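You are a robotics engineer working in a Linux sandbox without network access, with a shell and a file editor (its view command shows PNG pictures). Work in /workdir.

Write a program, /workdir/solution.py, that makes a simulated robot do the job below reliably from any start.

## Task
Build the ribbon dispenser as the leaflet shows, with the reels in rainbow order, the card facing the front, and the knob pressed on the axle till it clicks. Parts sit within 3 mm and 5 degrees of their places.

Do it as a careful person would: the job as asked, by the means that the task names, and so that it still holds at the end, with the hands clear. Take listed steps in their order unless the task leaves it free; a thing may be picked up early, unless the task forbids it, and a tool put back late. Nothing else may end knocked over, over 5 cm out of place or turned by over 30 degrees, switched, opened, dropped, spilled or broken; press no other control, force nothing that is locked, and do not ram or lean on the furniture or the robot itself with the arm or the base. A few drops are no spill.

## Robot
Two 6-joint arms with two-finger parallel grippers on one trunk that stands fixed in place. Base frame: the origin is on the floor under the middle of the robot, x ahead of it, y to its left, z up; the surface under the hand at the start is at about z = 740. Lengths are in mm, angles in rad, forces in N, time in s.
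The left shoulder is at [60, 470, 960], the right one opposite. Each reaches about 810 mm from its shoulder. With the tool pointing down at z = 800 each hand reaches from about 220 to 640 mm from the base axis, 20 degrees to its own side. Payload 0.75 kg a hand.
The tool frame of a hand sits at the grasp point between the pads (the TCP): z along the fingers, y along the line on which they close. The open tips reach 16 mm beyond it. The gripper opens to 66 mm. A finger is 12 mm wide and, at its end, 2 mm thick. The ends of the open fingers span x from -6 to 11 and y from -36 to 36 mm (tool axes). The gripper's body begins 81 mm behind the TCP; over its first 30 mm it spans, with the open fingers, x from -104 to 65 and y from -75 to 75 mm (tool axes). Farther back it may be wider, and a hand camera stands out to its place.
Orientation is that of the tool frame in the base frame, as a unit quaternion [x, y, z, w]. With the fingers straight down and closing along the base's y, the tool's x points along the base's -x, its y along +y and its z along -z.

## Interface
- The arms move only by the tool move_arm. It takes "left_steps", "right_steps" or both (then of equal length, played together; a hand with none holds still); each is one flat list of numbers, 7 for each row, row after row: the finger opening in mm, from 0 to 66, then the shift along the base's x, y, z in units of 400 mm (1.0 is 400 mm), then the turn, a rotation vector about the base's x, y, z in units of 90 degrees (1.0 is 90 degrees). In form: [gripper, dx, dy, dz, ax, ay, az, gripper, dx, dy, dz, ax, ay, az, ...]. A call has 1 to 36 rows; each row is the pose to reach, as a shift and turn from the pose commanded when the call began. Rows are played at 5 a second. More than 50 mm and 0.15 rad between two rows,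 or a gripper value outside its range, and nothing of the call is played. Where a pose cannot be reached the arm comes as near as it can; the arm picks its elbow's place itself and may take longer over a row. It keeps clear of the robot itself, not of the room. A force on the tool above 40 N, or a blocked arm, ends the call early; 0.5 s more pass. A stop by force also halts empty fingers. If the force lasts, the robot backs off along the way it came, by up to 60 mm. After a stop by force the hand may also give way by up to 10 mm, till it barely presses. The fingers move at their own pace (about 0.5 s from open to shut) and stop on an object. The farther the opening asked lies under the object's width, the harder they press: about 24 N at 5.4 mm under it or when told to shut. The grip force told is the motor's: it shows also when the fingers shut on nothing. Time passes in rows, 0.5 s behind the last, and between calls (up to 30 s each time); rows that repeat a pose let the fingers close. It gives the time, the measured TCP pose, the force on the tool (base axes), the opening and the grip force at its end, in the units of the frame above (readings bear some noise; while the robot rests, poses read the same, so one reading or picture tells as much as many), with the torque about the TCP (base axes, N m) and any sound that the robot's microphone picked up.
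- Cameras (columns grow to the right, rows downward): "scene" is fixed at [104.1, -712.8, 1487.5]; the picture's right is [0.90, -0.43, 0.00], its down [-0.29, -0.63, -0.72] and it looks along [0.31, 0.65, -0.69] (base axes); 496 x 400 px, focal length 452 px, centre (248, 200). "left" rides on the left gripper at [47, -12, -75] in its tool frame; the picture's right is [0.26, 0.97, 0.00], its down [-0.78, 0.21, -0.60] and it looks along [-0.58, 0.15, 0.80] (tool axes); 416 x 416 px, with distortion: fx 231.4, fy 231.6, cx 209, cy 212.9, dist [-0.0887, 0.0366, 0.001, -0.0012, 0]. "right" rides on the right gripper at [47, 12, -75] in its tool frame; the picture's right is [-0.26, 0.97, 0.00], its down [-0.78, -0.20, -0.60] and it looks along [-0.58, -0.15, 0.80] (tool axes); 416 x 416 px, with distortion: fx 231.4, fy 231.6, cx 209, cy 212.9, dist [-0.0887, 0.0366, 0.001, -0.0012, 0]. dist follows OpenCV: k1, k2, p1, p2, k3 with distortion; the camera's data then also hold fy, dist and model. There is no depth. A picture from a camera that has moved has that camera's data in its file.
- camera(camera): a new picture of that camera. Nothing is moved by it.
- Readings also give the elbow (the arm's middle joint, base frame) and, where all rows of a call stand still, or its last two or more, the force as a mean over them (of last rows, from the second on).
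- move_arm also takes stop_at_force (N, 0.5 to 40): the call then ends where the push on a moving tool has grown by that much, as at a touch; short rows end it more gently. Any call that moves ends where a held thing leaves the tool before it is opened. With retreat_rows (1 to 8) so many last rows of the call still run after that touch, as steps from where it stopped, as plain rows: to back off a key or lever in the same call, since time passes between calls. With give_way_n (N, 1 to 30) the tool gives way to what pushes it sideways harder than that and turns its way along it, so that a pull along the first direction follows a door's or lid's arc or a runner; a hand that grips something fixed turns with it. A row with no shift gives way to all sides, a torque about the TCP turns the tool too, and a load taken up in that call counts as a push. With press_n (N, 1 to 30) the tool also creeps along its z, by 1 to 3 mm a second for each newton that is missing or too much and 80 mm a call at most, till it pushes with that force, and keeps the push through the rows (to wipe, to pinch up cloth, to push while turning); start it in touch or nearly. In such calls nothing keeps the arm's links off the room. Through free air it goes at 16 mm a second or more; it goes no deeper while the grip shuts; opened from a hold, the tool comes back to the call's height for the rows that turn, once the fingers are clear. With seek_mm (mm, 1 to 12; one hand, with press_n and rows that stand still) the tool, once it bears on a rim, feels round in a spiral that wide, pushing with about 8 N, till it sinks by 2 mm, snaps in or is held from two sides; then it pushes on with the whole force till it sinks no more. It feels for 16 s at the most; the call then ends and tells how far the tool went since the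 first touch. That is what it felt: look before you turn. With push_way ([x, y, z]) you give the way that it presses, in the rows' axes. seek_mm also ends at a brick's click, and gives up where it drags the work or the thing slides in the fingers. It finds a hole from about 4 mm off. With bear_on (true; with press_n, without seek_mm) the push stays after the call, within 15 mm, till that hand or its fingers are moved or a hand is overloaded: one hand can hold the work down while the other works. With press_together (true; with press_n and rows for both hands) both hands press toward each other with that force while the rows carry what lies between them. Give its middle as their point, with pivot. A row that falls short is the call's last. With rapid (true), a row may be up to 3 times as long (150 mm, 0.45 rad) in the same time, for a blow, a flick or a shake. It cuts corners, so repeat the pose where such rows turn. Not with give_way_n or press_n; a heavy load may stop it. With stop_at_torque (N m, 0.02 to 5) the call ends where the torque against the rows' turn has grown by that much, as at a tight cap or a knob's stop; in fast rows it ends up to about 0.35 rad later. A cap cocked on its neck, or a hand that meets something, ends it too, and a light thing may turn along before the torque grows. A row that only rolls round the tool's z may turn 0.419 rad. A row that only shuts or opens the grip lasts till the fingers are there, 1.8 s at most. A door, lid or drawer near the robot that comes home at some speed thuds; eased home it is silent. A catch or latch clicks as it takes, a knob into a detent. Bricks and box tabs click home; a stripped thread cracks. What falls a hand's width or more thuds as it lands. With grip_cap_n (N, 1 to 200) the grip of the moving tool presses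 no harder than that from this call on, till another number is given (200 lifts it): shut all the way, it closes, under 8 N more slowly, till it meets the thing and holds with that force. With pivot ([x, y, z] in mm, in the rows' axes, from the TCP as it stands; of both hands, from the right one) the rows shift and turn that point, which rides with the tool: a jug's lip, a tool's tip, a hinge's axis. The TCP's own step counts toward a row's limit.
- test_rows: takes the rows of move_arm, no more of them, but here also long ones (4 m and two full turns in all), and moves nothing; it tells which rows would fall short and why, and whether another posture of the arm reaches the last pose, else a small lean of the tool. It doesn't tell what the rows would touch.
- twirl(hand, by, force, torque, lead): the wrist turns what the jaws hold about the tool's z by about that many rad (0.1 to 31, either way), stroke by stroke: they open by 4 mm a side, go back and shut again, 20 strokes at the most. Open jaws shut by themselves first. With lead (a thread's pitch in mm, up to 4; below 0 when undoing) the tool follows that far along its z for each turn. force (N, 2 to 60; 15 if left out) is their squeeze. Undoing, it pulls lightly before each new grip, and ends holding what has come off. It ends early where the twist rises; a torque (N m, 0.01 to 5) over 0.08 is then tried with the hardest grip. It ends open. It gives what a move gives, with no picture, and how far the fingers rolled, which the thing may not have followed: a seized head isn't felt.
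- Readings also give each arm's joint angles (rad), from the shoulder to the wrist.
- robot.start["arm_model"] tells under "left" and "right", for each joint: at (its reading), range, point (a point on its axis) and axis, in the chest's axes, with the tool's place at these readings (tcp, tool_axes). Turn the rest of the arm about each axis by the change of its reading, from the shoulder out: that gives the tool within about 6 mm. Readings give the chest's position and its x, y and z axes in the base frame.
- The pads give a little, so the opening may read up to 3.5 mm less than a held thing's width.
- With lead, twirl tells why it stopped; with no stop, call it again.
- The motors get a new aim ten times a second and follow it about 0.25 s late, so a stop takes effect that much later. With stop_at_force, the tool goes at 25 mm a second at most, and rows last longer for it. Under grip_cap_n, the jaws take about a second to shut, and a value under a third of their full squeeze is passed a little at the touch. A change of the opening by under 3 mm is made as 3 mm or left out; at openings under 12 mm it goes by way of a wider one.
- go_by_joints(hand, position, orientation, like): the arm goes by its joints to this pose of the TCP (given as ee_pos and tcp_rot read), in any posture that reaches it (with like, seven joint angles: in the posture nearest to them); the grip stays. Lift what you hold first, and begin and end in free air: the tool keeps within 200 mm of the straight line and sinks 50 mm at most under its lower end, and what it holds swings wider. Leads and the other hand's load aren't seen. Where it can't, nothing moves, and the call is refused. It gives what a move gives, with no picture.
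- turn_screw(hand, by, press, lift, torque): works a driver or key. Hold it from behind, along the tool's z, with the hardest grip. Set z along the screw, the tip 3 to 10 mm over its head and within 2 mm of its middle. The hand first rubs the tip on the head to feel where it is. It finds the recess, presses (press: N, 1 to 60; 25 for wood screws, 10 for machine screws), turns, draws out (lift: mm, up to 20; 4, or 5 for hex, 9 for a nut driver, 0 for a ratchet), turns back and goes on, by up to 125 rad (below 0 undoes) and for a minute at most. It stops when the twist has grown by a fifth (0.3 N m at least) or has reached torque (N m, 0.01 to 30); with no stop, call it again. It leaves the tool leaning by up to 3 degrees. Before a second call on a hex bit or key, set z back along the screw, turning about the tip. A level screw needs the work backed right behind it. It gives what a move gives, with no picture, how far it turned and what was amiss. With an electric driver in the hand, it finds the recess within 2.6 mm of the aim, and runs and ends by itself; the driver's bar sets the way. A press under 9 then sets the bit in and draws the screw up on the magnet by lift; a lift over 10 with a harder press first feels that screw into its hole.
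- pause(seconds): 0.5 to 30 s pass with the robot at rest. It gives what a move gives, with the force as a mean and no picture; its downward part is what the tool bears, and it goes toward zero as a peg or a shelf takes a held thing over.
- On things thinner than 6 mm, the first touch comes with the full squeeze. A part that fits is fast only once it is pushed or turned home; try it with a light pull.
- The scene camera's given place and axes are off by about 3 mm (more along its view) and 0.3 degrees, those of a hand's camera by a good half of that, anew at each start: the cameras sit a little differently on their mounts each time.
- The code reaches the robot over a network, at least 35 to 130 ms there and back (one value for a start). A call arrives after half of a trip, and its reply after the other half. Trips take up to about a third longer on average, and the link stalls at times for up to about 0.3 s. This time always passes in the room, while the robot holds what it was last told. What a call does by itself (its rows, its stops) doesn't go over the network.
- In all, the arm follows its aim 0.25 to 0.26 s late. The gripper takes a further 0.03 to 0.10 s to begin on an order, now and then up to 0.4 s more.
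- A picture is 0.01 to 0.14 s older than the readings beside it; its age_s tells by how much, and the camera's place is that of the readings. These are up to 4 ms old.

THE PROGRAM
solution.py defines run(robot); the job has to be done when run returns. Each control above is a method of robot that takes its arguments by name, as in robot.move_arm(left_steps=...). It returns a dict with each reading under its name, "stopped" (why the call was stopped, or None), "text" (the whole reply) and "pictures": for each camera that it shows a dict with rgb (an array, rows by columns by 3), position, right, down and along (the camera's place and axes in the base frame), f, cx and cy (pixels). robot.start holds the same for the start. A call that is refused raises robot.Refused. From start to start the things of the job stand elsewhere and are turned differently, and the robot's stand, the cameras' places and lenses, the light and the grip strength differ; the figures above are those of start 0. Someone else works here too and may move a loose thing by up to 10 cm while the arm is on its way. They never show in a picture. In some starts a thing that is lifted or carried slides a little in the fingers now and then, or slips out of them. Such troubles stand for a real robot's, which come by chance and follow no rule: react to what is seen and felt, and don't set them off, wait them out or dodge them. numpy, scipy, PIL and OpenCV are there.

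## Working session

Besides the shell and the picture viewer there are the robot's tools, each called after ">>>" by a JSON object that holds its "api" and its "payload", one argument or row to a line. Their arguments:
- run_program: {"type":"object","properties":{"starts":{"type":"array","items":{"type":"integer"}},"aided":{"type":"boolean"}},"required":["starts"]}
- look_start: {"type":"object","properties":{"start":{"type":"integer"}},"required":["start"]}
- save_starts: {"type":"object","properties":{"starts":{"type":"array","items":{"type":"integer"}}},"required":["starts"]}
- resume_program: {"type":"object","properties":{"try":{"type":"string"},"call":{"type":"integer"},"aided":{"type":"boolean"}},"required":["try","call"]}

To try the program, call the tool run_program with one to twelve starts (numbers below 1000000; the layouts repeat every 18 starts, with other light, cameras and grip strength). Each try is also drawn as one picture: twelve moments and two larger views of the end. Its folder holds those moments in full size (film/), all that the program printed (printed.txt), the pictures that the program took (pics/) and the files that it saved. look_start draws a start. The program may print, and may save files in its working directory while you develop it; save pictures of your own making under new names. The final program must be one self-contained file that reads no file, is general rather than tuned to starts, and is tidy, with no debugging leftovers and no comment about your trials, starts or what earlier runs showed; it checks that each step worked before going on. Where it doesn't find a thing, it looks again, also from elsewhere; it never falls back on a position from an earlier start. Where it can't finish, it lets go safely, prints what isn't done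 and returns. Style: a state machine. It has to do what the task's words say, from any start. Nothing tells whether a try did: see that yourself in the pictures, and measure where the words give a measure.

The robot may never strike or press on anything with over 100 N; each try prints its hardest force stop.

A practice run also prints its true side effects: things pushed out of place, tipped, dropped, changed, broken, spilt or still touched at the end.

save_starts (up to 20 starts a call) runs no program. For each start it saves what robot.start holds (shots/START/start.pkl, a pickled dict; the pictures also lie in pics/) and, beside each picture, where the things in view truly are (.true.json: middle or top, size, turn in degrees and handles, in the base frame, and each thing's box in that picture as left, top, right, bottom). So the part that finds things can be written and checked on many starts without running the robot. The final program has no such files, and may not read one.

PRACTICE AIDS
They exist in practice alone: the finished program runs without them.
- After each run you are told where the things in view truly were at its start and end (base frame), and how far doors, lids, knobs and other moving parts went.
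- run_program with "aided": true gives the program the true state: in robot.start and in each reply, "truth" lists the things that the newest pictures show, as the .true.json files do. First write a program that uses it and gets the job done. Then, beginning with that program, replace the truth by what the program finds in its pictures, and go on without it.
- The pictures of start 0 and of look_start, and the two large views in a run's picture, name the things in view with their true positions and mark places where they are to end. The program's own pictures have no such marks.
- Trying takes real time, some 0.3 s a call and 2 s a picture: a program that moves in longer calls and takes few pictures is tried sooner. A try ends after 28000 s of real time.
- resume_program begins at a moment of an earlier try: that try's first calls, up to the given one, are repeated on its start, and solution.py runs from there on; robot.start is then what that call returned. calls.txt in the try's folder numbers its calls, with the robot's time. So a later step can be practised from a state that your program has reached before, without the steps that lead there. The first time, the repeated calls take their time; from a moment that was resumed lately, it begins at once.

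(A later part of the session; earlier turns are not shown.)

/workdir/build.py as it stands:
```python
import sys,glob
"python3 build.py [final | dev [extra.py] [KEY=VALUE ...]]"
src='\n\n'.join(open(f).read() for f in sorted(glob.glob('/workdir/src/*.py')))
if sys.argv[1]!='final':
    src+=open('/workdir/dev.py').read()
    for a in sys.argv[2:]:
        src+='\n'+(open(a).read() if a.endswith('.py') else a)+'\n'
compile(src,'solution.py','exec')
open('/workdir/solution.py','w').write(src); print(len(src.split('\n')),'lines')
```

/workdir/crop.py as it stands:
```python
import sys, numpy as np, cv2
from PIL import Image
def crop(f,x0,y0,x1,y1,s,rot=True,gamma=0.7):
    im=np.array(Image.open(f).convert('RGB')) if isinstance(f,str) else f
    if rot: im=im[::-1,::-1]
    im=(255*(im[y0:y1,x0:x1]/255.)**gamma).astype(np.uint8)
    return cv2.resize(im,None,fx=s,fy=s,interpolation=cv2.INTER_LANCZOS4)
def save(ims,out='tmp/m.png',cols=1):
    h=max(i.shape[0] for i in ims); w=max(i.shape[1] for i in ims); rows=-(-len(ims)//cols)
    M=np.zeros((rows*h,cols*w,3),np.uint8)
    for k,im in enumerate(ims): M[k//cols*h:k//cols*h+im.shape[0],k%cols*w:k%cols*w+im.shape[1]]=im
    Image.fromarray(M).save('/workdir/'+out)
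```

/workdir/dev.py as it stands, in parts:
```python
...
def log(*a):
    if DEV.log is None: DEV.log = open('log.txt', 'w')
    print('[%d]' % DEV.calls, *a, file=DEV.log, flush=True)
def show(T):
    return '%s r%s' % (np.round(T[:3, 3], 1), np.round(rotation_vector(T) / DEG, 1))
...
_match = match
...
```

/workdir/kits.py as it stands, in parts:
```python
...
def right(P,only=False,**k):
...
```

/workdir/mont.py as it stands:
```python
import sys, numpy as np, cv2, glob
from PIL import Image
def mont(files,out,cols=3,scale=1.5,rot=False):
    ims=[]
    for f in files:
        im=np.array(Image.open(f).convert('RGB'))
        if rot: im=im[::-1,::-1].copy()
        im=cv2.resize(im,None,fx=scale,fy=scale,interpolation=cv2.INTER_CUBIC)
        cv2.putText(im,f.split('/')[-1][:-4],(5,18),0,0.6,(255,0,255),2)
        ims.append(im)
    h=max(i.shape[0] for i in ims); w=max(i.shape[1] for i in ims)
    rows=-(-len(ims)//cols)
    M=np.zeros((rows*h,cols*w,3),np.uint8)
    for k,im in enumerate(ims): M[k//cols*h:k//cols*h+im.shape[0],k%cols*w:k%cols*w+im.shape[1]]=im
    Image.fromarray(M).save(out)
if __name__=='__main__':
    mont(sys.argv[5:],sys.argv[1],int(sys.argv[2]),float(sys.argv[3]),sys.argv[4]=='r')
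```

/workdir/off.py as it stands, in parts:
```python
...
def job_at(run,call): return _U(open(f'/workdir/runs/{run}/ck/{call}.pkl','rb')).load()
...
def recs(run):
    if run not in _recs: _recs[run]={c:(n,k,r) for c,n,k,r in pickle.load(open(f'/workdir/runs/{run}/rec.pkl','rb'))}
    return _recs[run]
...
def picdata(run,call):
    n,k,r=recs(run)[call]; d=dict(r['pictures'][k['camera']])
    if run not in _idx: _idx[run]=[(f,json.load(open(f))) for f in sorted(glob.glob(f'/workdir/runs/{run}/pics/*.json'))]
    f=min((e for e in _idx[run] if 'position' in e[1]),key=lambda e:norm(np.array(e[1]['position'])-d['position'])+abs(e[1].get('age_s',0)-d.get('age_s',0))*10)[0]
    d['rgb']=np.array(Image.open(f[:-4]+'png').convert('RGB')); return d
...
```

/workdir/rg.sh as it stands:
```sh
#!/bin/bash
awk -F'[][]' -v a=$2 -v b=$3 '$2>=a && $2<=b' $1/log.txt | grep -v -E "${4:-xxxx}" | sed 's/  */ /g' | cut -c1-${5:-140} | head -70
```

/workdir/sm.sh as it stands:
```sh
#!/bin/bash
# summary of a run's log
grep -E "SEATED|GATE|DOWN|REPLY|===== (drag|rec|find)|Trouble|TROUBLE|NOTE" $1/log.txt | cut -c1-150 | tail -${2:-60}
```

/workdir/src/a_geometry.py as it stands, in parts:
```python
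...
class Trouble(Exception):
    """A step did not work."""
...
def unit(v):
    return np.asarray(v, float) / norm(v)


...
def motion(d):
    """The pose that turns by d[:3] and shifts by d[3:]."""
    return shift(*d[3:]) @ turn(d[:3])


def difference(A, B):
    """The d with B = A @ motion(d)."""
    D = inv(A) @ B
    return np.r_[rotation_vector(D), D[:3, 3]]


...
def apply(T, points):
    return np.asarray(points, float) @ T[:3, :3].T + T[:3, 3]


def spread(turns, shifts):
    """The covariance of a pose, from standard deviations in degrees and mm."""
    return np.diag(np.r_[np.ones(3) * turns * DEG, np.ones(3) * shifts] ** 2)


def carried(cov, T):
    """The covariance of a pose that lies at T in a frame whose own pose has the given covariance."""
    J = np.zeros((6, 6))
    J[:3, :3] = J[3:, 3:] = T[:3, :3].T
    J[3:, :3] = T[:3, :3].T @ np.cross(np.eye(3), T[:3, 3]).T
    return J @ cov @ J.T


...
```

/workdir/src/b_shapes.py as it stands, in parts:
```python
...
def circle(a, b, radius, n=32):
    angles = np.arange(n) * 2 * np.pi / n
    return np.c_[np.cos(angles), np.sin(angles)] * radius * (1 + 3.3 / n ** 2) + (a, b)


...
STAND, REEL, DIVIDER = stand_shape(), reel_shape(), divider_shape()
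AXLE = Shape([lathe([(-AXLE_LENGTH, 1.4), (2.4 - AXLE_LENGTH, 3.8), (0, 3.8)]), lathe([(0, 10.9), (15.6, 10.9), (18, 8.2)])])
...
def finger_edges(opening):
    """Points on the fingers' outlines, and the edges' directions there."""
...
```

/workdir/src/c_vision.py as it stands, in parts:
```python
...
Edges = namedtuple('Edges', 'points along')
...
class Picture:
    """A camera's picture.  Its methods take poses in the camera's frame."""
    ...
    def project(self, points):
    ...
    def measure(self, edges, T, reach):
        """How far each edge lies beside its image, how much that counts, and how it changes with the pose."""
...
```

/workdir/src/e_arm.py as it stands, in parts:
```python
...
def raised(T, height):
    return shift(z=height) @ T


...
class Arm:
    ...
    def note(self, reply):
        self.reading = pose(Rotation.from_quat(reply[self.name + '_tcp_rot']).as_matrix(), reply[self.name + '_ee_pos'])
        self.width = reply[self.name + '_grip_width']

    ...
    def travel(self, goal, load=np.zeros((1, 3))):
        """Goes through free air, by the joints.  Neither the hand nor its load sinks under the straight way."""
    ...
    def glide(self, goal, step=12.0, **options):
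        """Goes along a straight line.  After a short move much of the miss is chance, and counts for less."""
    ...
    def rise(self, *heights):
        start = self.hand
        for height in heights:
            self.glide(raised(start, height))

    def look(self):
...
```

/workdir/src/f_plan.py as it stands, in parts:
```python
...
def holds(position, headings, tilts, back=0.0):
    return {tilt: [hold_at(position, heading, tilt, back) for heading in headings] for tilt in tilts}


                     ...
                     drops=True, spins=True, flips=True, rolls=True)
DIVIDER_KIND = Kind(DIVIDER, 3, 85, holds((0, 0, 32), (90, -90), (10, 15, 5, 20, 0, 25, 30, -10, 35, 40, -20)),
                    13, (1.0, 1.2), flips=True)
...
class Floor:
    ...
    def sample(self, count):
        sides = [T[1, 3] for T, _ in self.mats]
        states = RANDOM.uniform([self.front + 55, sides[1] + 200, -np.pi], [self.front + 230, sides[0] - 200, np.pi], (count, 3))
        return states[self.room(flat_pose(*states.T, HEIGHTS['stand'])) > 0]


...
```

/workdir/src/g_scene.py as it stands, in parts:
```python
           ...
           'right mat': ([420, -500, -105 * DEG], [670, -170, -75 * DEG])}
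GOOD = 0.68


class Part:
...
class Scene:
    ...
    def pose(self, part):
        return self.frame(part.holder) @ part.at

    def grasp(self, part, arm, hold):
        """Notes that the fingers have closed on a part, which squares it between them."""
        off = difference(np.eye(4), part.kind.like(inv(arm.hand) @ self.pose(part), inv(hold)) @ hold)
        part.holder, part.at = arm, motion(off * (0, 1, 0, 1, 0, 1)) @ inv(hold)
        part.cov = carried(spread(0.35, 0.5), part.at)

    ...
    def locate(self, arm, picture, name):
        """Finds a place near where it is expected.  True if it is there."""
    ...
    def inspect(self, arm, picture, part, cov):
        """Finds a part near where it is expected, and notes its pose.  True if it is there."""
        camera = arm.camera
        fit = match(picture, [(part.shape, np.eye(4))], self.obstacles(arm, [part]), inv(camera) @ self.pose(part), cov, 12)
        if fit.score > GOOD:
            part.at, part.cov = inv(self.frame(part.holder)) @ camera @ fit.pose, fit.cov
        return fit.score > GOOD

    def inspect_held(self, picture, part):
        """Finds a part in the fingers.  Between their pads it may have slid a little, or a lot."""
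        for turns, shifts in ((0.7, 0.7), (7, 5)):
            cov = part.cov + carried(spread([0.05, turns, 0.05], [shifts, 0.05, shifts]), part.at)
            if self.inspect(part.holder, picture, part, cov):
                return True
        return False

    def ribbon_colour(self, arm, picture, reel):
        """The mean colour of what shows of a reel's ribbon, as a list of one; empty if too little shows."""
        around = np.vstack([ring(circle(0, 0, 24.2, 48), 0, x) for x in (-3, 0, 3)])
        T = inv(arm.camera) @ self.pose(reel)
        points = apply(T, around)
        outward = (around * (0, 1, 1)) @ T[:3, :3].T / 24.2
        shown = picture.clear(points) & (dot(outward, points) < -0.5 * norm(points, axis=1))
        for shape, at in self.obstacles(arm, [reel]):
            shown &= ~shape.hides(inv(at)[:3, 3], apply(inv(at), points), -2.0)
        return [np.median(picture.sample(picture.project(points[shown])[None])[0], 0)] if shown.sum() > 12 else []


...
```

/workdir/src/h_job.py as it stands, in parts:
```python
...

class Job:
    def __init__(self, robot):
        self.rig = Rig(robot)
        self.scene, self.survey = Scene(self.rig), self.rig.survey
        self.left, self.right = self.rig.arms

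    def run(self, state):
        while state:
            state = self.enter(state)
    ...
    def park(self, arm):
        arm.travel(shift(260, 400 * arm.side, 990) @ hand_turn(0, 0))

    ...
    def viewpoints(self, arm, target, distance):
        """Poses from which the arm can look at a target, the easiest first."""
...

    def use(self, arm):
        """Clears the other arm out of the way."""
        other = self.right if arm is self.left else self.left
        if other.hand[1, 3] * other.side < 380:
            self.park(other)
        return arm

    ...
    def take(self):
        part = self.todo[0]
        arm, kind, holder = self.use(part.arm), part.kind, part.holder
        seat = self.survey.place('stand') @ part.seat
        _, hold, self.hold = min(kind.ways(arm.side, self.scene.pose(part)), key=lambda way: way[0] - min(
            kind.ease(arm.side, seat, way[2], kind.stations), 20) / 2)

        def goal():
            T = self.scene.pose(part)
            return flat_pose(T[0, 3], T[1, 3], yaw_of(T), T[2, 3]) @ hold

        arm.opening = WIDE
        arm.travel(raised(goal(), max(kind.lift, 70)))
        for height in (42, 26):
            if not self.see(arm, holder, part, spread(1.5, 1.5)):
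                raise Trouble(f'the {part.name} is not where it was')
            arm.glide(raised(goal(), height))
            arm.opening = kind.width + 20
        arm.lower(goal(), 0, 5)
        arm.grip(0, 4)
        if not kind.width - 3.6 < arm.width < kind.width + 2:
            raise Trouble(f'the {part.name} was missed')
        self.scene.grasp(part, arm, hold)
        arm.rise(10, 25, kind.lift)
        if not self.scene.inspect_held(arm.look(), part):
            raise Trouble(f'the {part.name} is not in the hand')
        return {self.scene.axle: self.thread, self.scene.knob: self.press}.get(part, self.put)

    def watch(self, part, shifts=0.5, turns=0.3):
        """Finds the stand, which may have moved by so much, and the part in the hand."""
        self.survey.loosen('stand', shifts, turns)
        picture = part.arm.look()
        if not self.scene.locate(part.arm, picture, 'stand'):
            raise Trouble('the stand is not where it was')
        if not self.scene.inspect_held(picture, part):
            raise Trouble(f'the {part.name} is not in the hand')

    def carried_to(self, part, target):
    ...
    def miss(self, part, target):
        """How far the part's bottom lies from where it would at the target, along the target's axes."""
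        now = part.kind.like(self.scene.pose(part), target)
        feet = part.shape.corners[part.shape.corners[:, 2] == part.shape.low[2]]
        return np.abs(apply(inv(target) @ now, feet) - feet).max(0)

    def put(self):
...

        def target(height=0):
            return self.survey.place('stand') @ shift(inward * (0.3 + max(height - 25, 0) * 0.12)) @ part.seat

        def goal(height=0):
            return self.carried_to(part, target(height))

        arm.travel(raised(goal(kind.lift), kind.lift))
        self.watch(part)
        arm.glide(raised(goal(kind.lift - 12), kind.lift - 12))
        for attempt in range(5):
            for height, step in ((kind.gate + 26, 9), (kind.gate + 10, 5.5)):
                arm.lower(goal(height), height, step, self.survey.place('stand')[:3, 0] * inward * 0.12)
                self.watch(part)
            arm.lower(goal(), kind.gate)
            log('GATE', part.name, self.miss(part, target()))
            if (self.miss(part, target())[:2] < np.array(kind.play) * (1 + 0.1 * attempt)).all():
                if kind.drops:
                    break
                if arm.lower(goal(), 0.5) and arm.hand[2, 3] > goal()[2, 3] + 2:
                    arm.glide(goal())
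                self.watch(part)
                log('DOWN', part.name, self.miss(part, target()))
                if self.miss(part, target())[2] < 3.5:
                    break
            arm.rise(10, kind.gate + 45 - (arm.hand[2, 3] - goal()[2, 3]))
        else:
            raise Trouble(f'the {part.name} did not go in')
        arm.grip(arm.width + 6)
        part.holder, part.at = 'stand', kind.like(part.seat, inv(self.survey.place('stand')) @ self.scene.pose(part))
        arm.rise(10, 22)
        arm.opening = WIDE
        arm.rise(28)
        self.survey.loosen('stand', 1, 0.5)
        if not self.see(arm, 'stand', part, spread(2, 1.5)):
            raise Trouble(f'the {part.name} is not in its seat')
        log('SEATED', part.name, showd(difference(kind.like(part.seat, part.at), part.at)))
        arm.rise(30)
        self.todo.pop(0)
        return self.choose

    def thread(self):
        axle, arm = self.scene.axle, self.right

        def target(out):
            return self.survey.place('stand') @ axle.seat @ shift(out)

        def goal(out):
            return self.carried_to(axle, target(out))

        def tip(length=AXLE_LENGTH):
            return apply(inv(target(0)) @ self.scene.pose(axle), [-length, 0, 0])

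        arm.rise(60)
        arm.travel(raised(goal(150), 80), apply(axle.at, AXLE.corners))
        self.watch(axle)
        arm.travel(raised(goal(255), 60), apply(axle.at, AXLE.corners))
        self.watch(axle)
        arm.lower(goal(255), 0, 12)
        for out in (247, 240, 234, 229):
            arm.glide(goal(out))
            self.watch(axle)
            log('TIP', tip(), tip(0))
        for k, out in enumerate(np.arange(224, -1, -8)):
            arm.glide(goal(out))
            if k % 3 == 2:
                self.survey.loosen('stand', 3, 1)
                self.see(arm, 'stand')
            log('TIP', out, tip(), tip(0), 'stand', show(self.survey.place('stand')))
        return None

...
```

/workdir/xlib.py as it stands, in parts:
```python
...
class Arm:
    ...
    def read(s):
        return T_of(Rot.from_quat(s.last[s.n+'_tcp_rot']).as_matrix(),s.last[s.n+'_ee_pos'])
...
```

View /workdir/tmp/m.jpg

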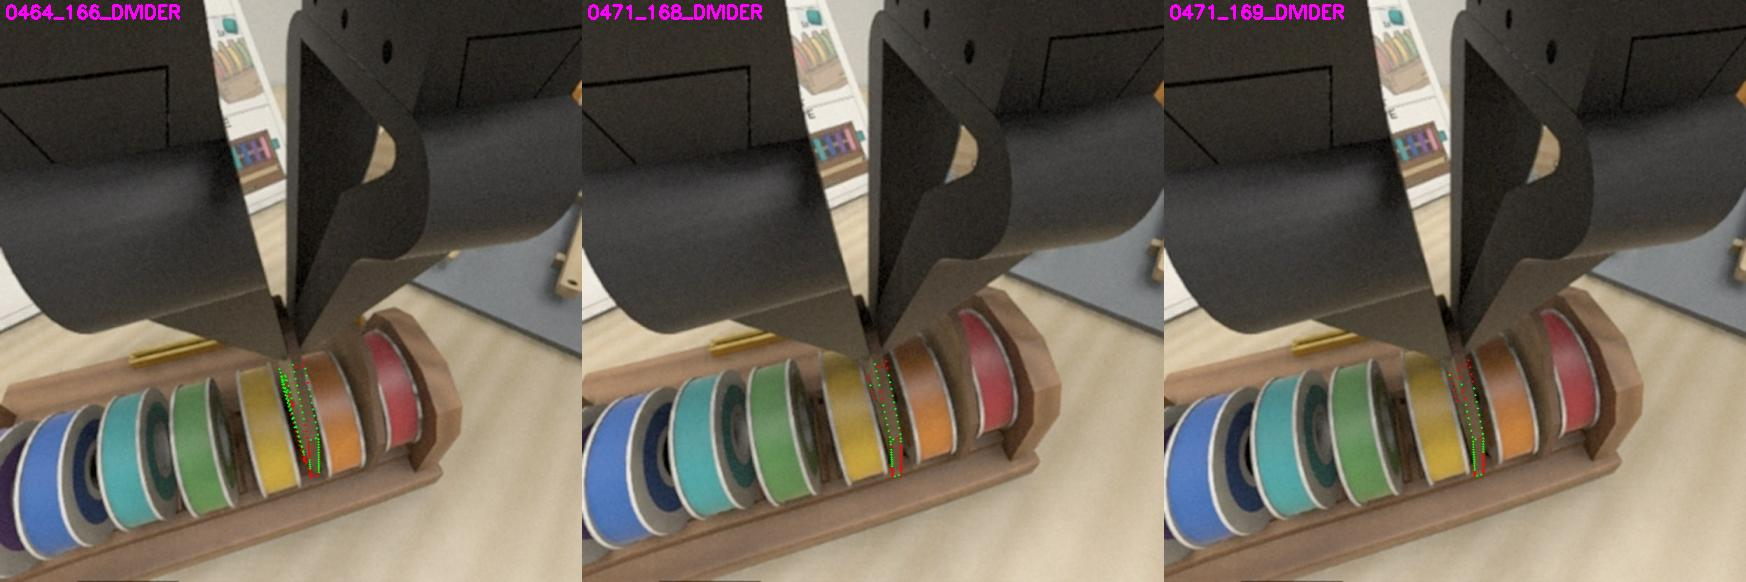

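```bash
cd /workdir && python3 - <<'E'
p='src/g_scene.py'; s=open(p).read()
a=s.index("    def inspect_held("); b=s.index("    def ribbon_colour(")
s=s[:a]+'''    def inspect_held(self, arm, picture, part, turns=0.6, shifts=0.6):
        """Finds a part in the fingers, where it may have slid along the pads by so many degrees and mm."""
        across = 0.05 if arm is part.holder else 0.6
        cov = part.cov + carried(spread([across, turns, across], [shifts, across, shifts]), part.at)
        before = part.at
        found = self.inspect(arm, picture, part, cov)
        if found and arm is not part.holder:
            part.at = motion(difference(np.eye(4), part.at @ inv(before)) * ALONG_PADS) @ before
            part.cov = carried(spread(0.3, 0.3), part.at)
        return found

'''+s[b:]
s=s.replace("motion(off * (0, 1, 0, 1, 0, 1))","motion(off * ALONG_PADS)").replace("GOOD = 0.68\n","GOOD = 0.68\nALONG_PADS = np.array([0, 1, 0, 1, 0, 1])\n")
open(p,'w').write(s)
p='src/f_plan.py'; s=open(p).read()
s=s.replace("holds((0, 0, 32), (90","holds((0, 0, 28), (90")
open(p,'w').write(s)
p='src/h_job.py'; s=open(p).read()
s=s.replace('''        if not self.scene.inspect_held(arm.look(), part):
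            raise Trouble(f'the {part.name} is not in the hand')
''','''        self.scene.inspect_held(arm, arm.look(), part, 1.5, 1)
''')
s=s.replace('''        if not self.scene.inspect_held(picture, part):
            raise Trouble(f'the {part.name} is not in the hand')
''','''        if part.arm.width < part.kind.width / 3:
            raise Trouble(f'the {part.name} is not in the hand')
        return self.scene.inspect_held(part.arm, picture, part)

    def second_look(self, part):
        """Has the other hand's camera see from the side how a part hangs in the fingers."""
        arm, hand = self.other(part.arm), part.arm.hand
        middle = apply(self.scene.pose(part), part.shape.middle)

        def worth(T):
            return abs(unit(middle - apply(T, arm.mount[:3, 3])) @ hand[:3, 1]) + min(apart(T, hand), 200) / 400

        views = [T for T in self.viewpoints(arm, middle, 310) if apart(T, hand) > 165]
        found = False
        for T in sorted(views, key=worth, reverse=True)[:12:5]:
            arm.travel(T)
            picture = arm.look()
            self.scene.locate(arm, picture, 'stand')
            found = self.scene.inspect_held(arm, picture, part, 8, 5)
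            if found:
                break
        self.park(arm)
        return found
''')
s=s.replace('''        other = self.right if arm is self.left else self.left
        if other''','''        other = self.other(arm)
        if other''')
s=s.replace('''    def use(self, arm):''','''    def other(self, arm):
        return self.right if arm is self.left else self.left

    def use(self, arm):''')
s=s.replace('''class Job:''','''def apart(A, B):
    """The least distance between the middle lines of two hands with their wrists."""
    line = np.linspace([0, 0, -60], [0, 0, -220], 5)
    return norm(apply(A, line)[:, None] - apply(B, line), axis=2).min()


class Job:''')
s=s.replace('''        self.watch(part)
        arm.glide(raised(goal(kind.lift - 12), kind.lift - 12))
        for attempt in range(5):
''','''        doubt = not self.watch(part)
        for attempt in range(5):
            if doubt:
                self.second_look(part)
            arm.glide(raised(goal(kind.lift - 12), kind.lift - 12))
''')
s=s.replace('''            if (self.miss(part, target())[:2] < np.array(kind.play) * (1 + 0.1 * attempt)).all():
''','''            doubt = (self.miss(part, target())[:2] < np.array(kind.play) * (1 + 0.1 * attempt)).all()
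            if doubt:
''')
s=s.replace("arm.rise(10, kind.gate + 45 - (arm.hand[2, 3] - goal()[2, 3]))","arm.rise(10, kind.lift - (arm.hand[2, 3] - goal()[2, 3]))")
s=s.replace('''            raise Trouble(f'the {part.name} is not in its seat')''','''            log('NOTE not seen in its seat')''')
s=s.replace('''        self.watch(axle)
        arm.travel(raised(goal(255), 60), apply(axle.at, AXLE.corners))
''','''        self.watch(axle)
        log('AT', show(axle.at))
        self.second_look(axle)
        log('AT', show(axle.at))
        arm.travel(raised(goal(255), 60), apply(axle.at, AXLE.corners))
''')
open(p,'w').write(s)
E
python3 build.py dev "STOP=lambda j,s: s=='choose' and len(j.todo)<=4" "RESUME='/workdir/runs/015_start9/ck/435.pkl'"
```

```text
1475 lines
```

>>> {"api": "resume_program", "payload": {
  "try": "015_start9",
  "call": 435
}}

```text
start 9: the program ran to its end; ended at 1001 s after 448 calls; force stops 0; side effects: none; picture: runs/016_start9/film.png
truly, at the start (base frame, mm): ribbon stand middle [484.0, -16.0, 776.0], turned 57.0 degrees; ribbon reel middle [533.0, 289.0, 772.0], turned -179.0 degrees; ribbon reel middle [439.0, 227.0, 772.0], turned -179.0 degrees; ribbon reel middle [535.0, 169.0, 772.0], turned -179.0 degrees; ribbon reel middle [437.0, 347.0, 772.0], turned -179.0 degrees; ribbon reel middle [440.0, 167.0, 772.0], turned -179.0 degrees; ribbon reel middle [534.0, 229.0, 772.0], turned -179.0 degrees; ribbon reel middle [438.0, 287.0, 772.0], turned -179.0 degrees; ribbon reel middle [532.0, 349.0, 772.0], turned -179.0 degrees; plywood divider middle [530.0, -214.0, 782.0], turned 2.0 degrees; plywood divider middle [531.0, -252.0, 782.0], turned 2.0 degrees; plywood divider middle [532.0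, -290.0, 782.0], turned 2.0 degrees; plywood divider middle [533.0, -328.0, 782.0], turned 2.0 degrees; plywood divider middle [534.0, -366.0, 782.0], turned 2.0 degrees; plywood divider middle [535.0, -404.0, 782.0], turned 2.0 degrees; plywood divider middle [536.0, -442.0, 782.0], turned 2.0 degrees
truly, at the end (base frame, mm): ribbon stand middle [405.0, -56.0, 776.0], turned -77.0 degrees; ribbon reel middle [404.0, 33.0, 780.0], turned -167.0 degrees; ribbon reel middle [412.0, 10.0, 781.0], turned -167.0 degrees; ribbon reel middle [417.0, -14.0, 781.0], turned -167.0 degrees; ribbon reel middle [423.0, -39.0, 780.0], turned -167.0 degrees; ribbon reel middle [427.0, -63.0, 780.0], turned -167.0 degrees; ribbon reel middle [434.0, -88.0, 781.0], turned -167.0 degrees; ribbon reel middle [440.0, -112.0, 781.0], turned -166.0 degrees; ribbon reel middle [446.0, -137.0, 780.0], turned -167.0 degrees; plywood divider middle [408.0, 22.0, 790.0], turned -167.0 degrees; plywood divider middle [414.0, -3.0, 790.0], turned -167.0 degrees; plywood divider middle [419.0, -27.0, 790.0], turned 13.0 degrees; plywood divider middle [425.0, -52.0, 790.0], turned 13.0 degrees; plywood divider middle [431.0, -76.0, 790.0], turned 13.0 degrees; plywood divider middle [436.0, -100.0, 790.0], turned 13.0 degrees; plywood divider middle [442.0, -124.0, 790.0], turned 13.0 degrees
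calls 883 sim 1001 s, real 218 s
```

```bash
cd /workdir && ./sm.sh runs/016_start9 60; grep "=====" runs/016_start9/log.txt | tail -3
```

```text
[465] GATE divider 2 [ 0.6  0.6 13.6]
[469] DOWN divider 2 [ 2.3  1.6 10.1]
[488] GATE divider 2 [ 1.7  0.6 10.4]
[504] GATE divider 2 [ 0.6  0.8 14.1]
[509] DOWN divider 2 [0.3 1.1 0.8]
[514] SEATED divider 2 [ 0.  -0.1  0.2] r[0.6 0.1 0.2]
[515] ===== drag_stand divider 3 t=591 real 38
[581] GATE divider 3 [ 1.3  1.3 13.7]
[597] GATE divider 3 [ 0.3  0.3 13.2]
[602] DOWN divider 3 [0.6 0.7 0.4]
[607] NOTE not seen in its seat
[607] SEATED divider 3 [0. 0. 0.] r[0. 0. 0.]
[644] GATE divider 4 [ 1.1  1.1 12.2]
[660] GATE divider 4 [ 0.6  0.3 12.3]
[664] DOWN divider 4 [1.6 1.6 7.7]
[685] GATE divider 4 [ 0.9  0.1 13.2]
[690] DOWN divider 4 [0.1 0.3 0.3]
[695] SEATED divider 4 [ 0.3  0.2 -0.2] r[ 0.6 -0.2  0.4]
[728] GATE divider 5 [ 0.1  0.3 12.9]
[733] DOWN divider 5 [0.4 0.3 0.8]
[738] SEATED divider 5 [-0.1  0.1 -0.2] r[ 0.5 -0.   0. ]
[770] GATE divider 6 [ 1.2  1.2 11.6]
[787] GATE divider 6 [ 0.2  0.2 13.8]
[792] DOWN divider 6 [0.3 0.5 0.3]
[797] SEATED divider 6 [ 0.2 -0.   0. ] r[ 0.3 -0.1 -0.2]
[829] GATE divider 7 [ 0.4  0.5 12.9]
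[834] DOWN divider 7 [1.  0.6 5.7]
[855] GATE divider 7 [ 0.1  1.4 13.5]
[872] GATE divider 7 [ 0.6  1.1 12.7]
[877] DOWN divider 7 [0.2 0.1 0.8]
[882] SEATED divider 7 [-0.1 -0.  -0.3] r[ 0.3  0.1 -0.1]
[798] ===== take divider 7 t=907 real 178
[814] ===== put divider 7 t=925 real 184
[883] ===== choose axle t=1001 real 218
```

```bash
cd /workdir && for r in "462 476" "657 672" "826 842"; do ./rg.sh runs/016_start9 $r "travel|sdxx" 125 | sed 's/ sd .*//'; echo; done
```

```text
[462] fit STAND score 0.91 n 474 moved [ 0.1 -0. 0.1] r[0. 0. 0.]
[462] fit DIVIDER score 0.79 n 77 moved [-0. -0.1 0.1] r[-0.2 0. 0. ]
[463] glide right by [ 0.4 -0.1 -2.9] err [ 0.8 -0.8 -0.7] r[ 0. 0. -0.1] lead [0.5 3.6 2.2] F [4. 4.5 3. ] w 1.7
[464] glide right by [-0.8 0.8 -2.2] err [ 0.5 -0.9 -0.2] r[ 0. 0. -0.1] lead [0.5 4. 2. ] F [3.3 5.1 2.5] w 1.7
[465] glide right by [-0.5 0.9 -2.7] err [ 0.2 -0.9 0.6] r[ 0.1 -0. -0.1] lead [0.6 4.4 0.9] F [3.5 4.3 2.5] w 1.7
[465] GATE divider 2 [ 0.6 0.6 13.6]
[466] glide right by [-0.2 0.9 -3.3] err [-0.2 -0.2 2.3] r[ 0.2 -0.2 -0.1] lead [ 0.9 4.1 -1.1] F [-2. -3.5 3. ] w 1.7
[467] glide right by [ 0.2 0.2 -5.5] err [0.7 0.8 2.9] r[ 0.3 -0.2 -0.2] lead [ 0.2 3.2 -2.8] F [1.4 0.8 3.2] w 1.7
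[468] glide right by [-0.7 -0.8 -6.2] err [1.2 1.5 5.9] r[ 0.5 -0.4 0. ] lead [-0.5 2.3 -7.2] F [ 3.7 4.5 10.5] w 1.7
[469] fit STAND score 0.91 n 451 moved [-0. -0. 0.1] r[ 0. 0. -0.]
[469] fit DIVIDER score 0.71 n 52 moved [-0. -1. 0.3] r[-0.6 0. -0. ]
[469] DOWN divider 2 [ 2.3 1.6 10.1]
[470] glide right by [ 0. 0. 10.] err [-0.6 0. -0.4] r[-0. 0.2 0.2] lead [ 3.6 6.9 24.6] F [ 4.1 4.9 -4.9] w 1.7
[471] glide right by [ 0.6 -0. 65.6] err [-0.1 0.2 -0.4] r[-0.2 -0.1 0.4] lead [ 1.3 4. 24.9] F [ 5.4 6.4 -3.2] w 1.7
[473] fit STAND score 0.90 n 192 moved [ 0.3 -0.3 -0.1] r[-0. -0. 0.1]
[473] fit DIVIDER score 0.73 n 134 moved [-0.2 0.4 0.2] r[-0.1 0.1 0.1]
[475] glide right by [ 0.4 -3.5 -18.5] err [-0.1 1.8 5. ] r[ 0.5 -0.5 -0. ] lead [ 0.9 1.5 -2.6] F [-1.9 -3.2 2.2] w 1.7
[476] glide right by [ 0.1 -1.8 -7.8] err [-0.8 0.6 0.6] r[-0.1 0.1 -0.1] lead [ 1.7 1.2 -2.3] F [-1.8 -2.1 2.2] w 1.7

[657] fit STAND score 0.90 n 417 moved [-0.1 -0. 0.1] r[-0. 0. -0.]
[657] fit DIVIDER score 0.84 n 79 moved [ 0. -0.3 -0.1] r[-0.5 -0.1 0. ]
[658] glide right by [-1.1 0.2 -3.3] err [ 0.1 -0.7 -2.9] r[-0. 0.2 0.1] lead [ 1.4 2.8 -1.7] F [1.7 2.3 2.4] w 1.7
[659] glide right by [-0.1 0.7 -0.4] err [ 0.1 -0.5 0.2] r[-0. 0. 0.1] lead [ 1.3 3. -3.5] F [0.4 1.4 2.7] w 1.7
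[660] glide right by [-0.1 0.5 -3.4] err [-0. -0.5 -0.7] r[-0.1 0.1 0.2] lead [ 1.4 3.1 -2.7] F [-2.7 -4.1 1.3] w 1.7
[660] GATE divider 4 [ 0.6 0.3 12.3]
[661] glide right by [ 0. 0.5 -2.9] err [ 0.1 -0.3 1.9] r[-0.1 0.2 0.1] lead [ 1.2 3.2 -5.1] F [2.2 1.6 3. ] w 1.7
[662] glide right by [-0.1 0.3 -4.9] err [0.4 0.3 1.3] r[-0. -0.2 -0.1] lead [ 0.9 2.6 -5.3] F [2.1 2.3 6. ] w 1.7
[663] glide right by [-0.4 -0.3 -4.2] err [0.4 1.3 4.1] r[ 0.1 -0.4 -0.1] lead [ 0.8 1.5 -8.8] F [ 2.2 2.7 11. ] w 1.7
[664] fit STAND score 0.95 n 259 moved [-0.1 0.1 0.2] r[-0. 0. 0.]
[664] fit DIVIDER score 0.40 n 75 moved [ 0. -0.5 0.3] r[-0.6 -0. 0.1]
[664] DOWN divider 4 [1.6 1.6 7.7]
[665] glide right by [ 0. 0. 10.] err [-1.2 -1.9 -2.9] r[-0.4 0.2 -0.1] lead [ 5.2 8. 23.8] F [ 0.3 -0.6 -5.1] w 1.7
[666] glide right by [ 1.2 1.9 70.3] err [-0.5 0.2 -0.9] r[ 0.4 -0.1 0.1] lead [ 3.4 4.7 24. ] F [ 0.1 -0.5 -5.7] w 1.7
[668] fit STAND score 0.93 n 134 moved [0.4 0.1 0.3] r[ 0. -0.1 0. ]
[668] fit DIVIDER score 0.66 n 128 moved [-0.1 1. -0.8] r[0.3 0.1 0. ]
[670] fit STAND score 0.93 n 210 moved [ 0.9 -0.1 0.4] r[-0. -0.1 0.2]
[670] fit DIVIDER score 0.75 n 131 moved [-0.1 1.3 -0.8] r[0.3 0. 0. ]
[672] glide right by [ -2.6 -3.6 -15.3] err [0.9 2.5 9.4] r[ 0.4 -0.6 0. ] lead [ 2.3 1.7 -3.4] F [-5. -5.2 1.1] w 1.7

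[826] fit STAND score 0.90 n 269 moved [-0.1 -0.2 -0. ] r[-0. -0. -0.]
[826] fit DIVIDER score 0.76 n 75 moved [-0. -0. 0.3] r[-0. 0. 0.]
[827] glide right by [ 0.6 -0.3 -3. ] err [-1.1 -0.4 -0. ] r[0.1 0.1 0. ] lead [ 2.8 2.7 -5.1] F [0.4 0.6 2.8] w 1.7
[828] glide right by [ 1.1 0.4 -3. ] err [-0.9 -0.1 -0.9] r[-0.1 0. 0.1] lead [ 3. 2.6 -4.3] F [-1.5 -1.8 2.1] w 1.7
[829] glide right by [ 0.9 0.1 -2.1] err [-0.5 0.2 -0.1] r[0. 0. 0.1] lead [ 3.1 2.3 -4.7] F [-0.3 0.7 1.7] w 1.7
[829] GATE divider 7 [ 0.4 0.5 12.9]
[830] glide right by [ 0.5 -0.2 -3.1] err [-0.3 0.5 -0.4] r[0. 0. 0.1] lead [ 3. 1.9 -4.4] F [-0.5 0.3 2.8] w 1.7
[831] glide right by [ 0.3 -0.5 -2.7] err [1.1 0.6 1.5] r[ 0.2 -0.3 0.1] lead [ 1.8 1.6 -6.2] F [ 0.3 -0.1 5.4] w 1.7
[832] glide right by [-1.1 -0.6 -4.6] err [0.8 0.5 2.1] r[ 0.2 -0.3 0.1] lead [ 1.7 1.5 -7.4] F [1.1 0.1 7.2] w 1.7
[833] glide right by [-0.8 -0.5 -5.2] err [0.6 0.9 4.7] r[ 0.2 -0.3 0.2] lead [ 1.5 0.9 -11.1] F [-1.9 0.7 11.9] w 1.7
[834] fit STAND score 0.92 n 246 moved [0.1 0.4 0. ] r[ 0. -0. 0.]
[834] fit DIVIDER score 0.74 n 69 moved [ 0.1 -0.6 0.5] r[-0.4 -0.1 0.1]
[834] DOWN divider 7 [1. 0.6 5.7]
[835] glide right by [ 0. 0. 10.] err [-1.4 -0.1 0.6] r[0.2 0. 0. ] lead [ 7.6 5.8 18.6] F [ 0.1 0.7 -5.9] w 1.7
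[836] glide right by [ 1.4 0.1 68.8] err [ 0.4 -0.1 2.4] r[ 0.2 0.1 -0. ] lead [ 4.7 3.9 18.9] F [-0.8 1.2 -5.5] w 1.7
[838] fit STAND score 0.94 n 156 moved [ 0.2 -0. 0.1] r[-0. -0. 0.]
[838] fit DIVIDER score 0.62 n 129 moved [-0. 1.1 -0.3] r[-0.3 0. -0. ]
[840] fit STAND score 0.91 n 214 moved [0.5 0.8 0.4] r[ 0.1 -0.1 0.1]
[840] fit DIVIDER score 0.63 n 105 moved [ 0. 1.2 -0.1] r[ 0.4 -0. -0. ]
[842] glide right by [ -2.7 -1.4 -19.5] err [3.7 0.9 6.9] r[ 0.6 -0.7 -0.2] lead [ 0.4 2.4 -6.2] F [1.9 0.3 3.2] w 1.7
```

```bash
cd /workdir && python3 mont.py tmp/m.jpg 3 0.75 n $(ls runs/016_start9/ov/0{469,664,834,47[1-5],66[6-9],83[6-9]}*DIV* 2>/dev/null | head -6)
```

```text
(no output)
```

View /workdir/tmp/m.jpg

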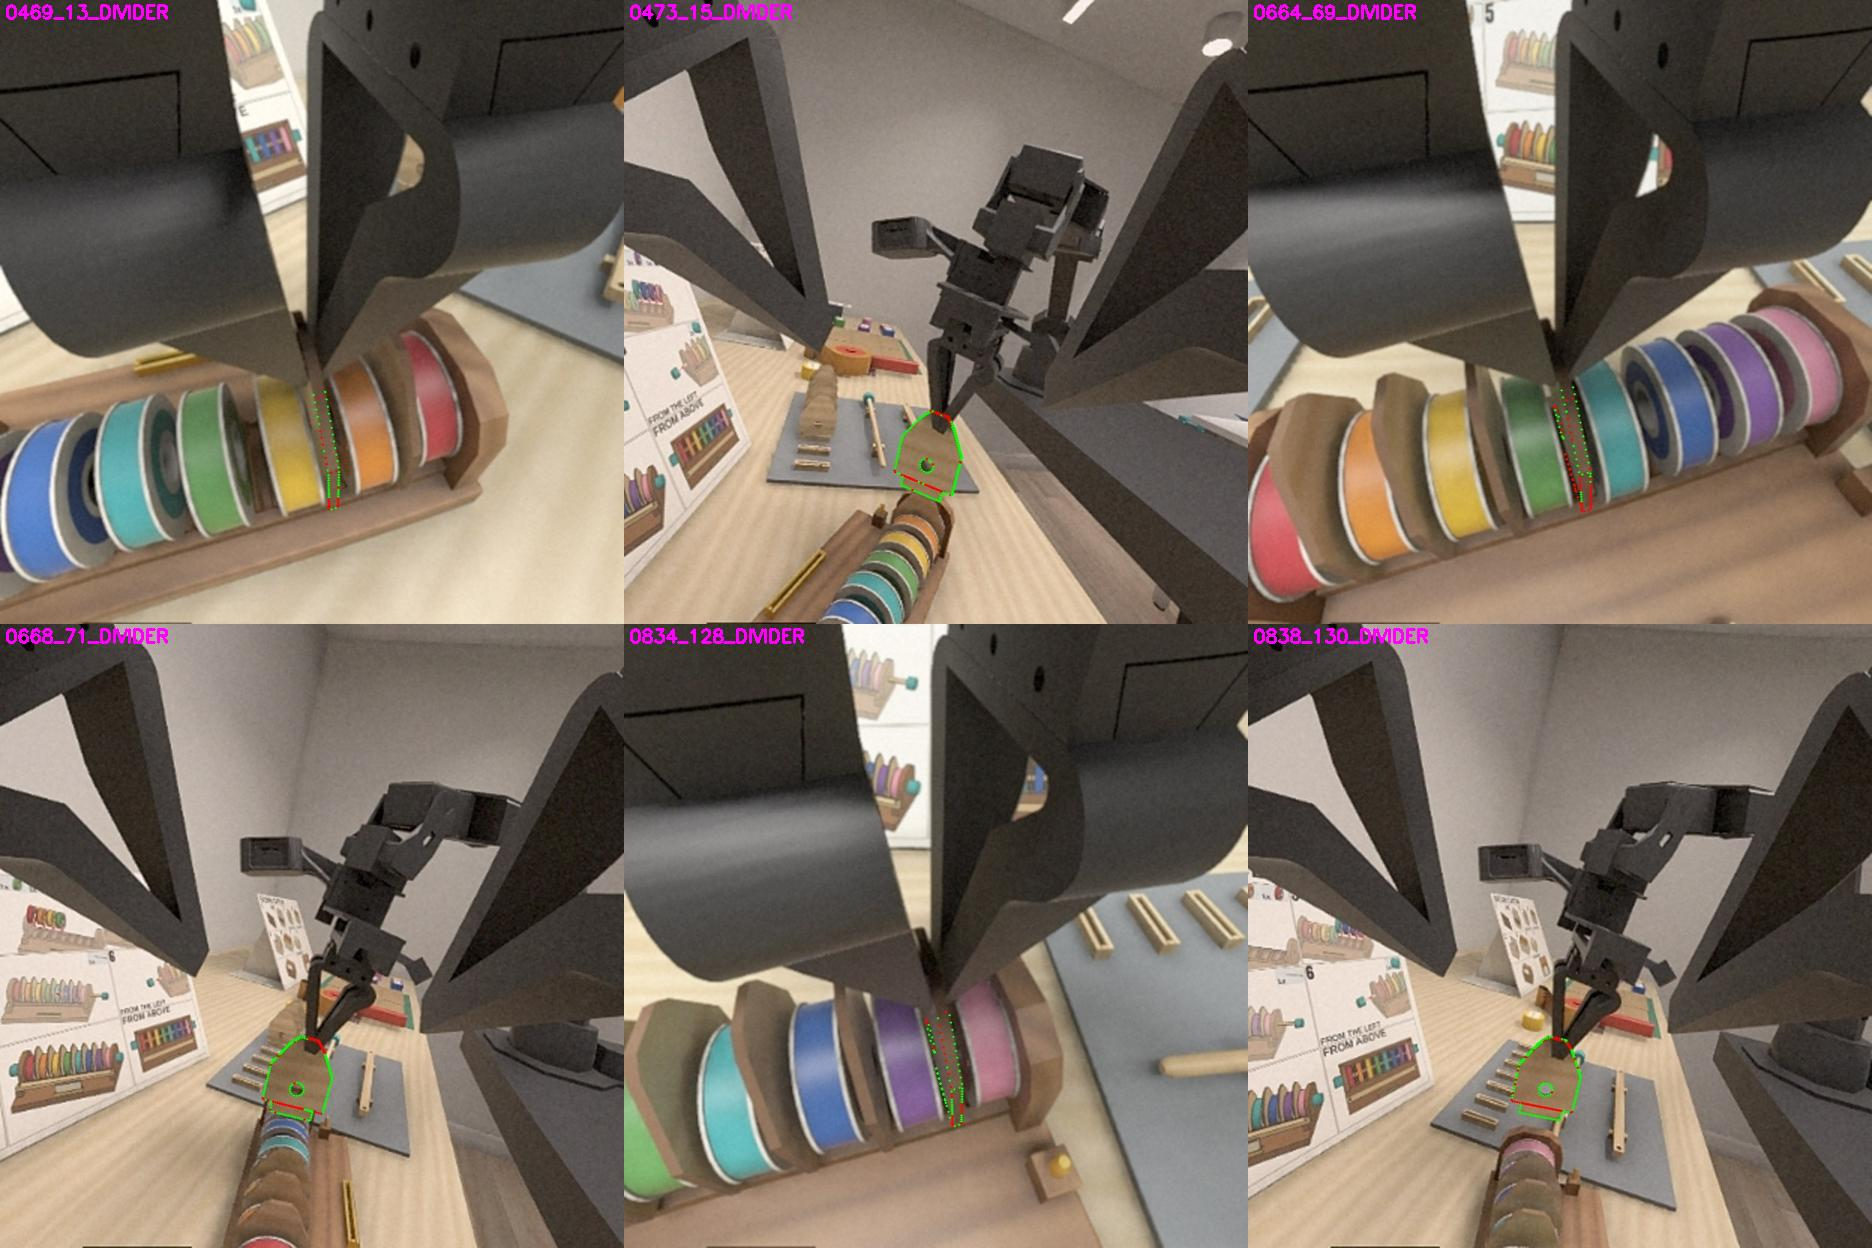

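```bash
cd /workdir && cat > t27.py <<'E'
exec(open('off.py').read())
import re
run='016_start9'
ims=[]
for ck,call in ((448,473),(628,668),(628,670),(814,838),(814,840)):
    cks=sorted(int(os.path.basename(f)[:-4]) for f in glob.glob(f'runs/{run}/ck/*.pkl')); ck=max(c for c in cks if c<call)
    job=job_at(run,ck); part=job.todo[0]; arm=job.left
    pic=look(arm,run,call); job.right.note(recs(run)[call-1][2])
    prior=inv(arm.camera)@job.scene.pose(part)
    fit=_match(pic,[(DIVIDER,np.eye(4))],[],prior,spread(1,3),12)
    # rectified view of the face
    side=np.sign(inv(fit.pose)[0,3]); g=np.mgrid[50:-32:-0.125,-32:32:0.125]
    P=np.dstack([np.full(g[0].shape,1.5*side),g[1],g[0]])
    im=pic.sample(pic.project(apply(fit.pose,P))); im=(255*(np.clip(im,0,255)/255)**0.7).astype(np.uint8)
    for y,z in [(17.5,-25),(-17.5,-25),(17.5,-16),(-17.5,-16),(26,-16),(-26,-16),(0,0),(0,28)]: cv2.circle(im,(int((y+32)*8),int((50-z)*8)),2,(255,0,0),-1)
    ims.append(im); print(fit.score,fit.pose[2,3])
save(ims[:4],cols=4)
E
python3 t27.py
```

```text
0.6950814527382906 280.5334876793846
0.6526878347251902 284.06042719128897
0.7442972745942221 284.15585434903295
0.6149517561230635 284.9413103736102
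0.6187393518332908 282.88886953493704
```

View /workdir/tmp/m.png

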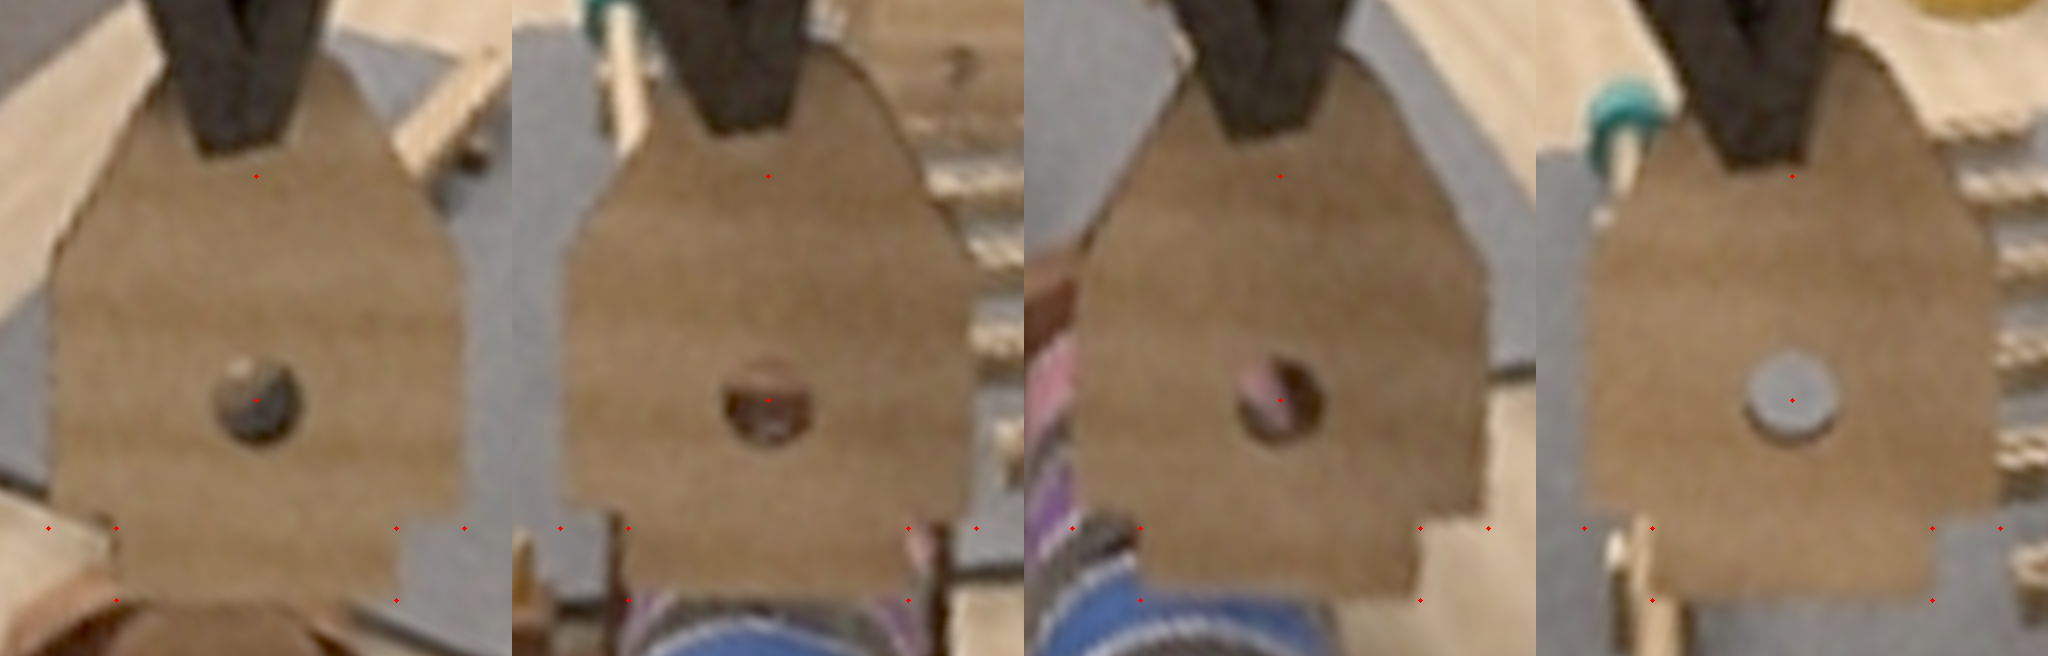

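```bash
cd /workdir && cat > t28.py <<'E'
exec(open('off.py').read())
run='015_start9'; job=job_at(run,435); R=recs(run)
res={}
for c,(n,k,r) in R.items():
    if n!='camera' or c<40: continue
    arm=job.left if k['camera']=='left' else job.right
    w=R[max(q for q in R if q<c and R[q][0]!='camera')][2][arm.name+'_grip_width']
    key=(arm.name,round(w))
    if len(res.get(key,[]))>=4: continue
    pic=Picture(picdata(run,c)); best=None
    for dw in np.arange(-4,5.1,1):
        e=Edges(*finger_edges(w+dw)); f=pic.fit(lambda T:e,inv(arm.mount),spread(0.05,[.5,.5,.01]),reaches=(2,2))
        off,st,wt,J=pic.measure(e,f.pose,2); s=(wt*(st>1)*np.exp(-off**2/0.5)).sum()/wt.sum()
        if best is None or s>best[0]: best=(s,dw,difference(inv(arm.mount),f.pose)[3:5])
    res.setdefault(key,[]).append('%.2f dw %+.0f %s'%best)
for k,v in res.items(): print(k,v)
E
python3 t28.py
```

```text
('left', 13) ['0.84 dw +0 [-0.1 -0. ]', '0.80 dw +0 [-0.1 -0. ]', '0.79 dw +0 [-0.1 -0. ]', '0.80 dw +0 [-0.1 -0. ]']
('left', 66) ['0.88 dw +0 [-0.  0.]', '0.86 dw +0 [-0.  0.]', '0.84 dw +0 [-0.  0.]', '0.86 dw +0 [ 0. -0.]']
('right', 66) ['0.89 dw +0 [-0.  0.]', '0.89 dw +0 [-0.  0.]', '0.87 dw +0 [ 0. -0.]', '0.85 dw +0 [-0. -0.]']
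('right', 2) ['0.69 dw +0 [-0.  0.]', '0.69 dw +0 [-0. -0.]', '0.67 dw +0 [-0.  0.]', '0.69 dw +0 [0. 0.]']
```

```bash
cd /workdir && cat > t27.py <<'E'
exec(open('off.py').read())
run='016_start9'
ims=[]
for call in (473,668,670,838):
    cks=sorted(int(os.path.basename(f)[:-4]) for f in glob.glob(f'runs/{run}/ck/*.pkl')); ck=max(c for c in cks if c<call)
    job=job_at(run,ck); part=job.todo[0]; arm=job.left
    pic=look(arm,run,call); job.right.note(recs(run)[call-1][2])
    prior=inv(arm.camera)@job.scene.pose(part)
    fit=_match(pic,[(DIVIDER,np.eye(4))],[],prior,spread(1,3),12)
    H=fit.pose@inv(part.at); print(show(inv(part.at)))
    side=np.sign(inv(H)[1,3]); g=np.mgrid[-35:15:0.1,-25:25:0.1]
    P=np.dstack([g[1],np.full(g[0].shape,3*side),g[0]])
    im=pic.sample(pic.project(apply(H,P))); im=(255*(np.clip(im,0,255)/255)**0.6).astype(np.uint8)
    for x,z in [(4, 0.5), (-3.6, 0), (-10, -18), (8.5, -18),(0,0)]: cv2.circle(im,(int((x+25)*10),int((z+35)*10)),3,(255,0,0),-1)
    ims.append(im)
save(ims[:4],cols=4)
E
python3 t27.py
```

```text
[-0.1 -0.2 27.3] r[-122.2  122.4   10.3]
[-0.1 -0.2 27.8] r[-122.2  122.4   10.3]
[-0.1 -0.2 27.8] r[-122.2  122.4   10.3]
[-0.1 -1.  25.3] r[-122.5  122.5   10.1]
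```

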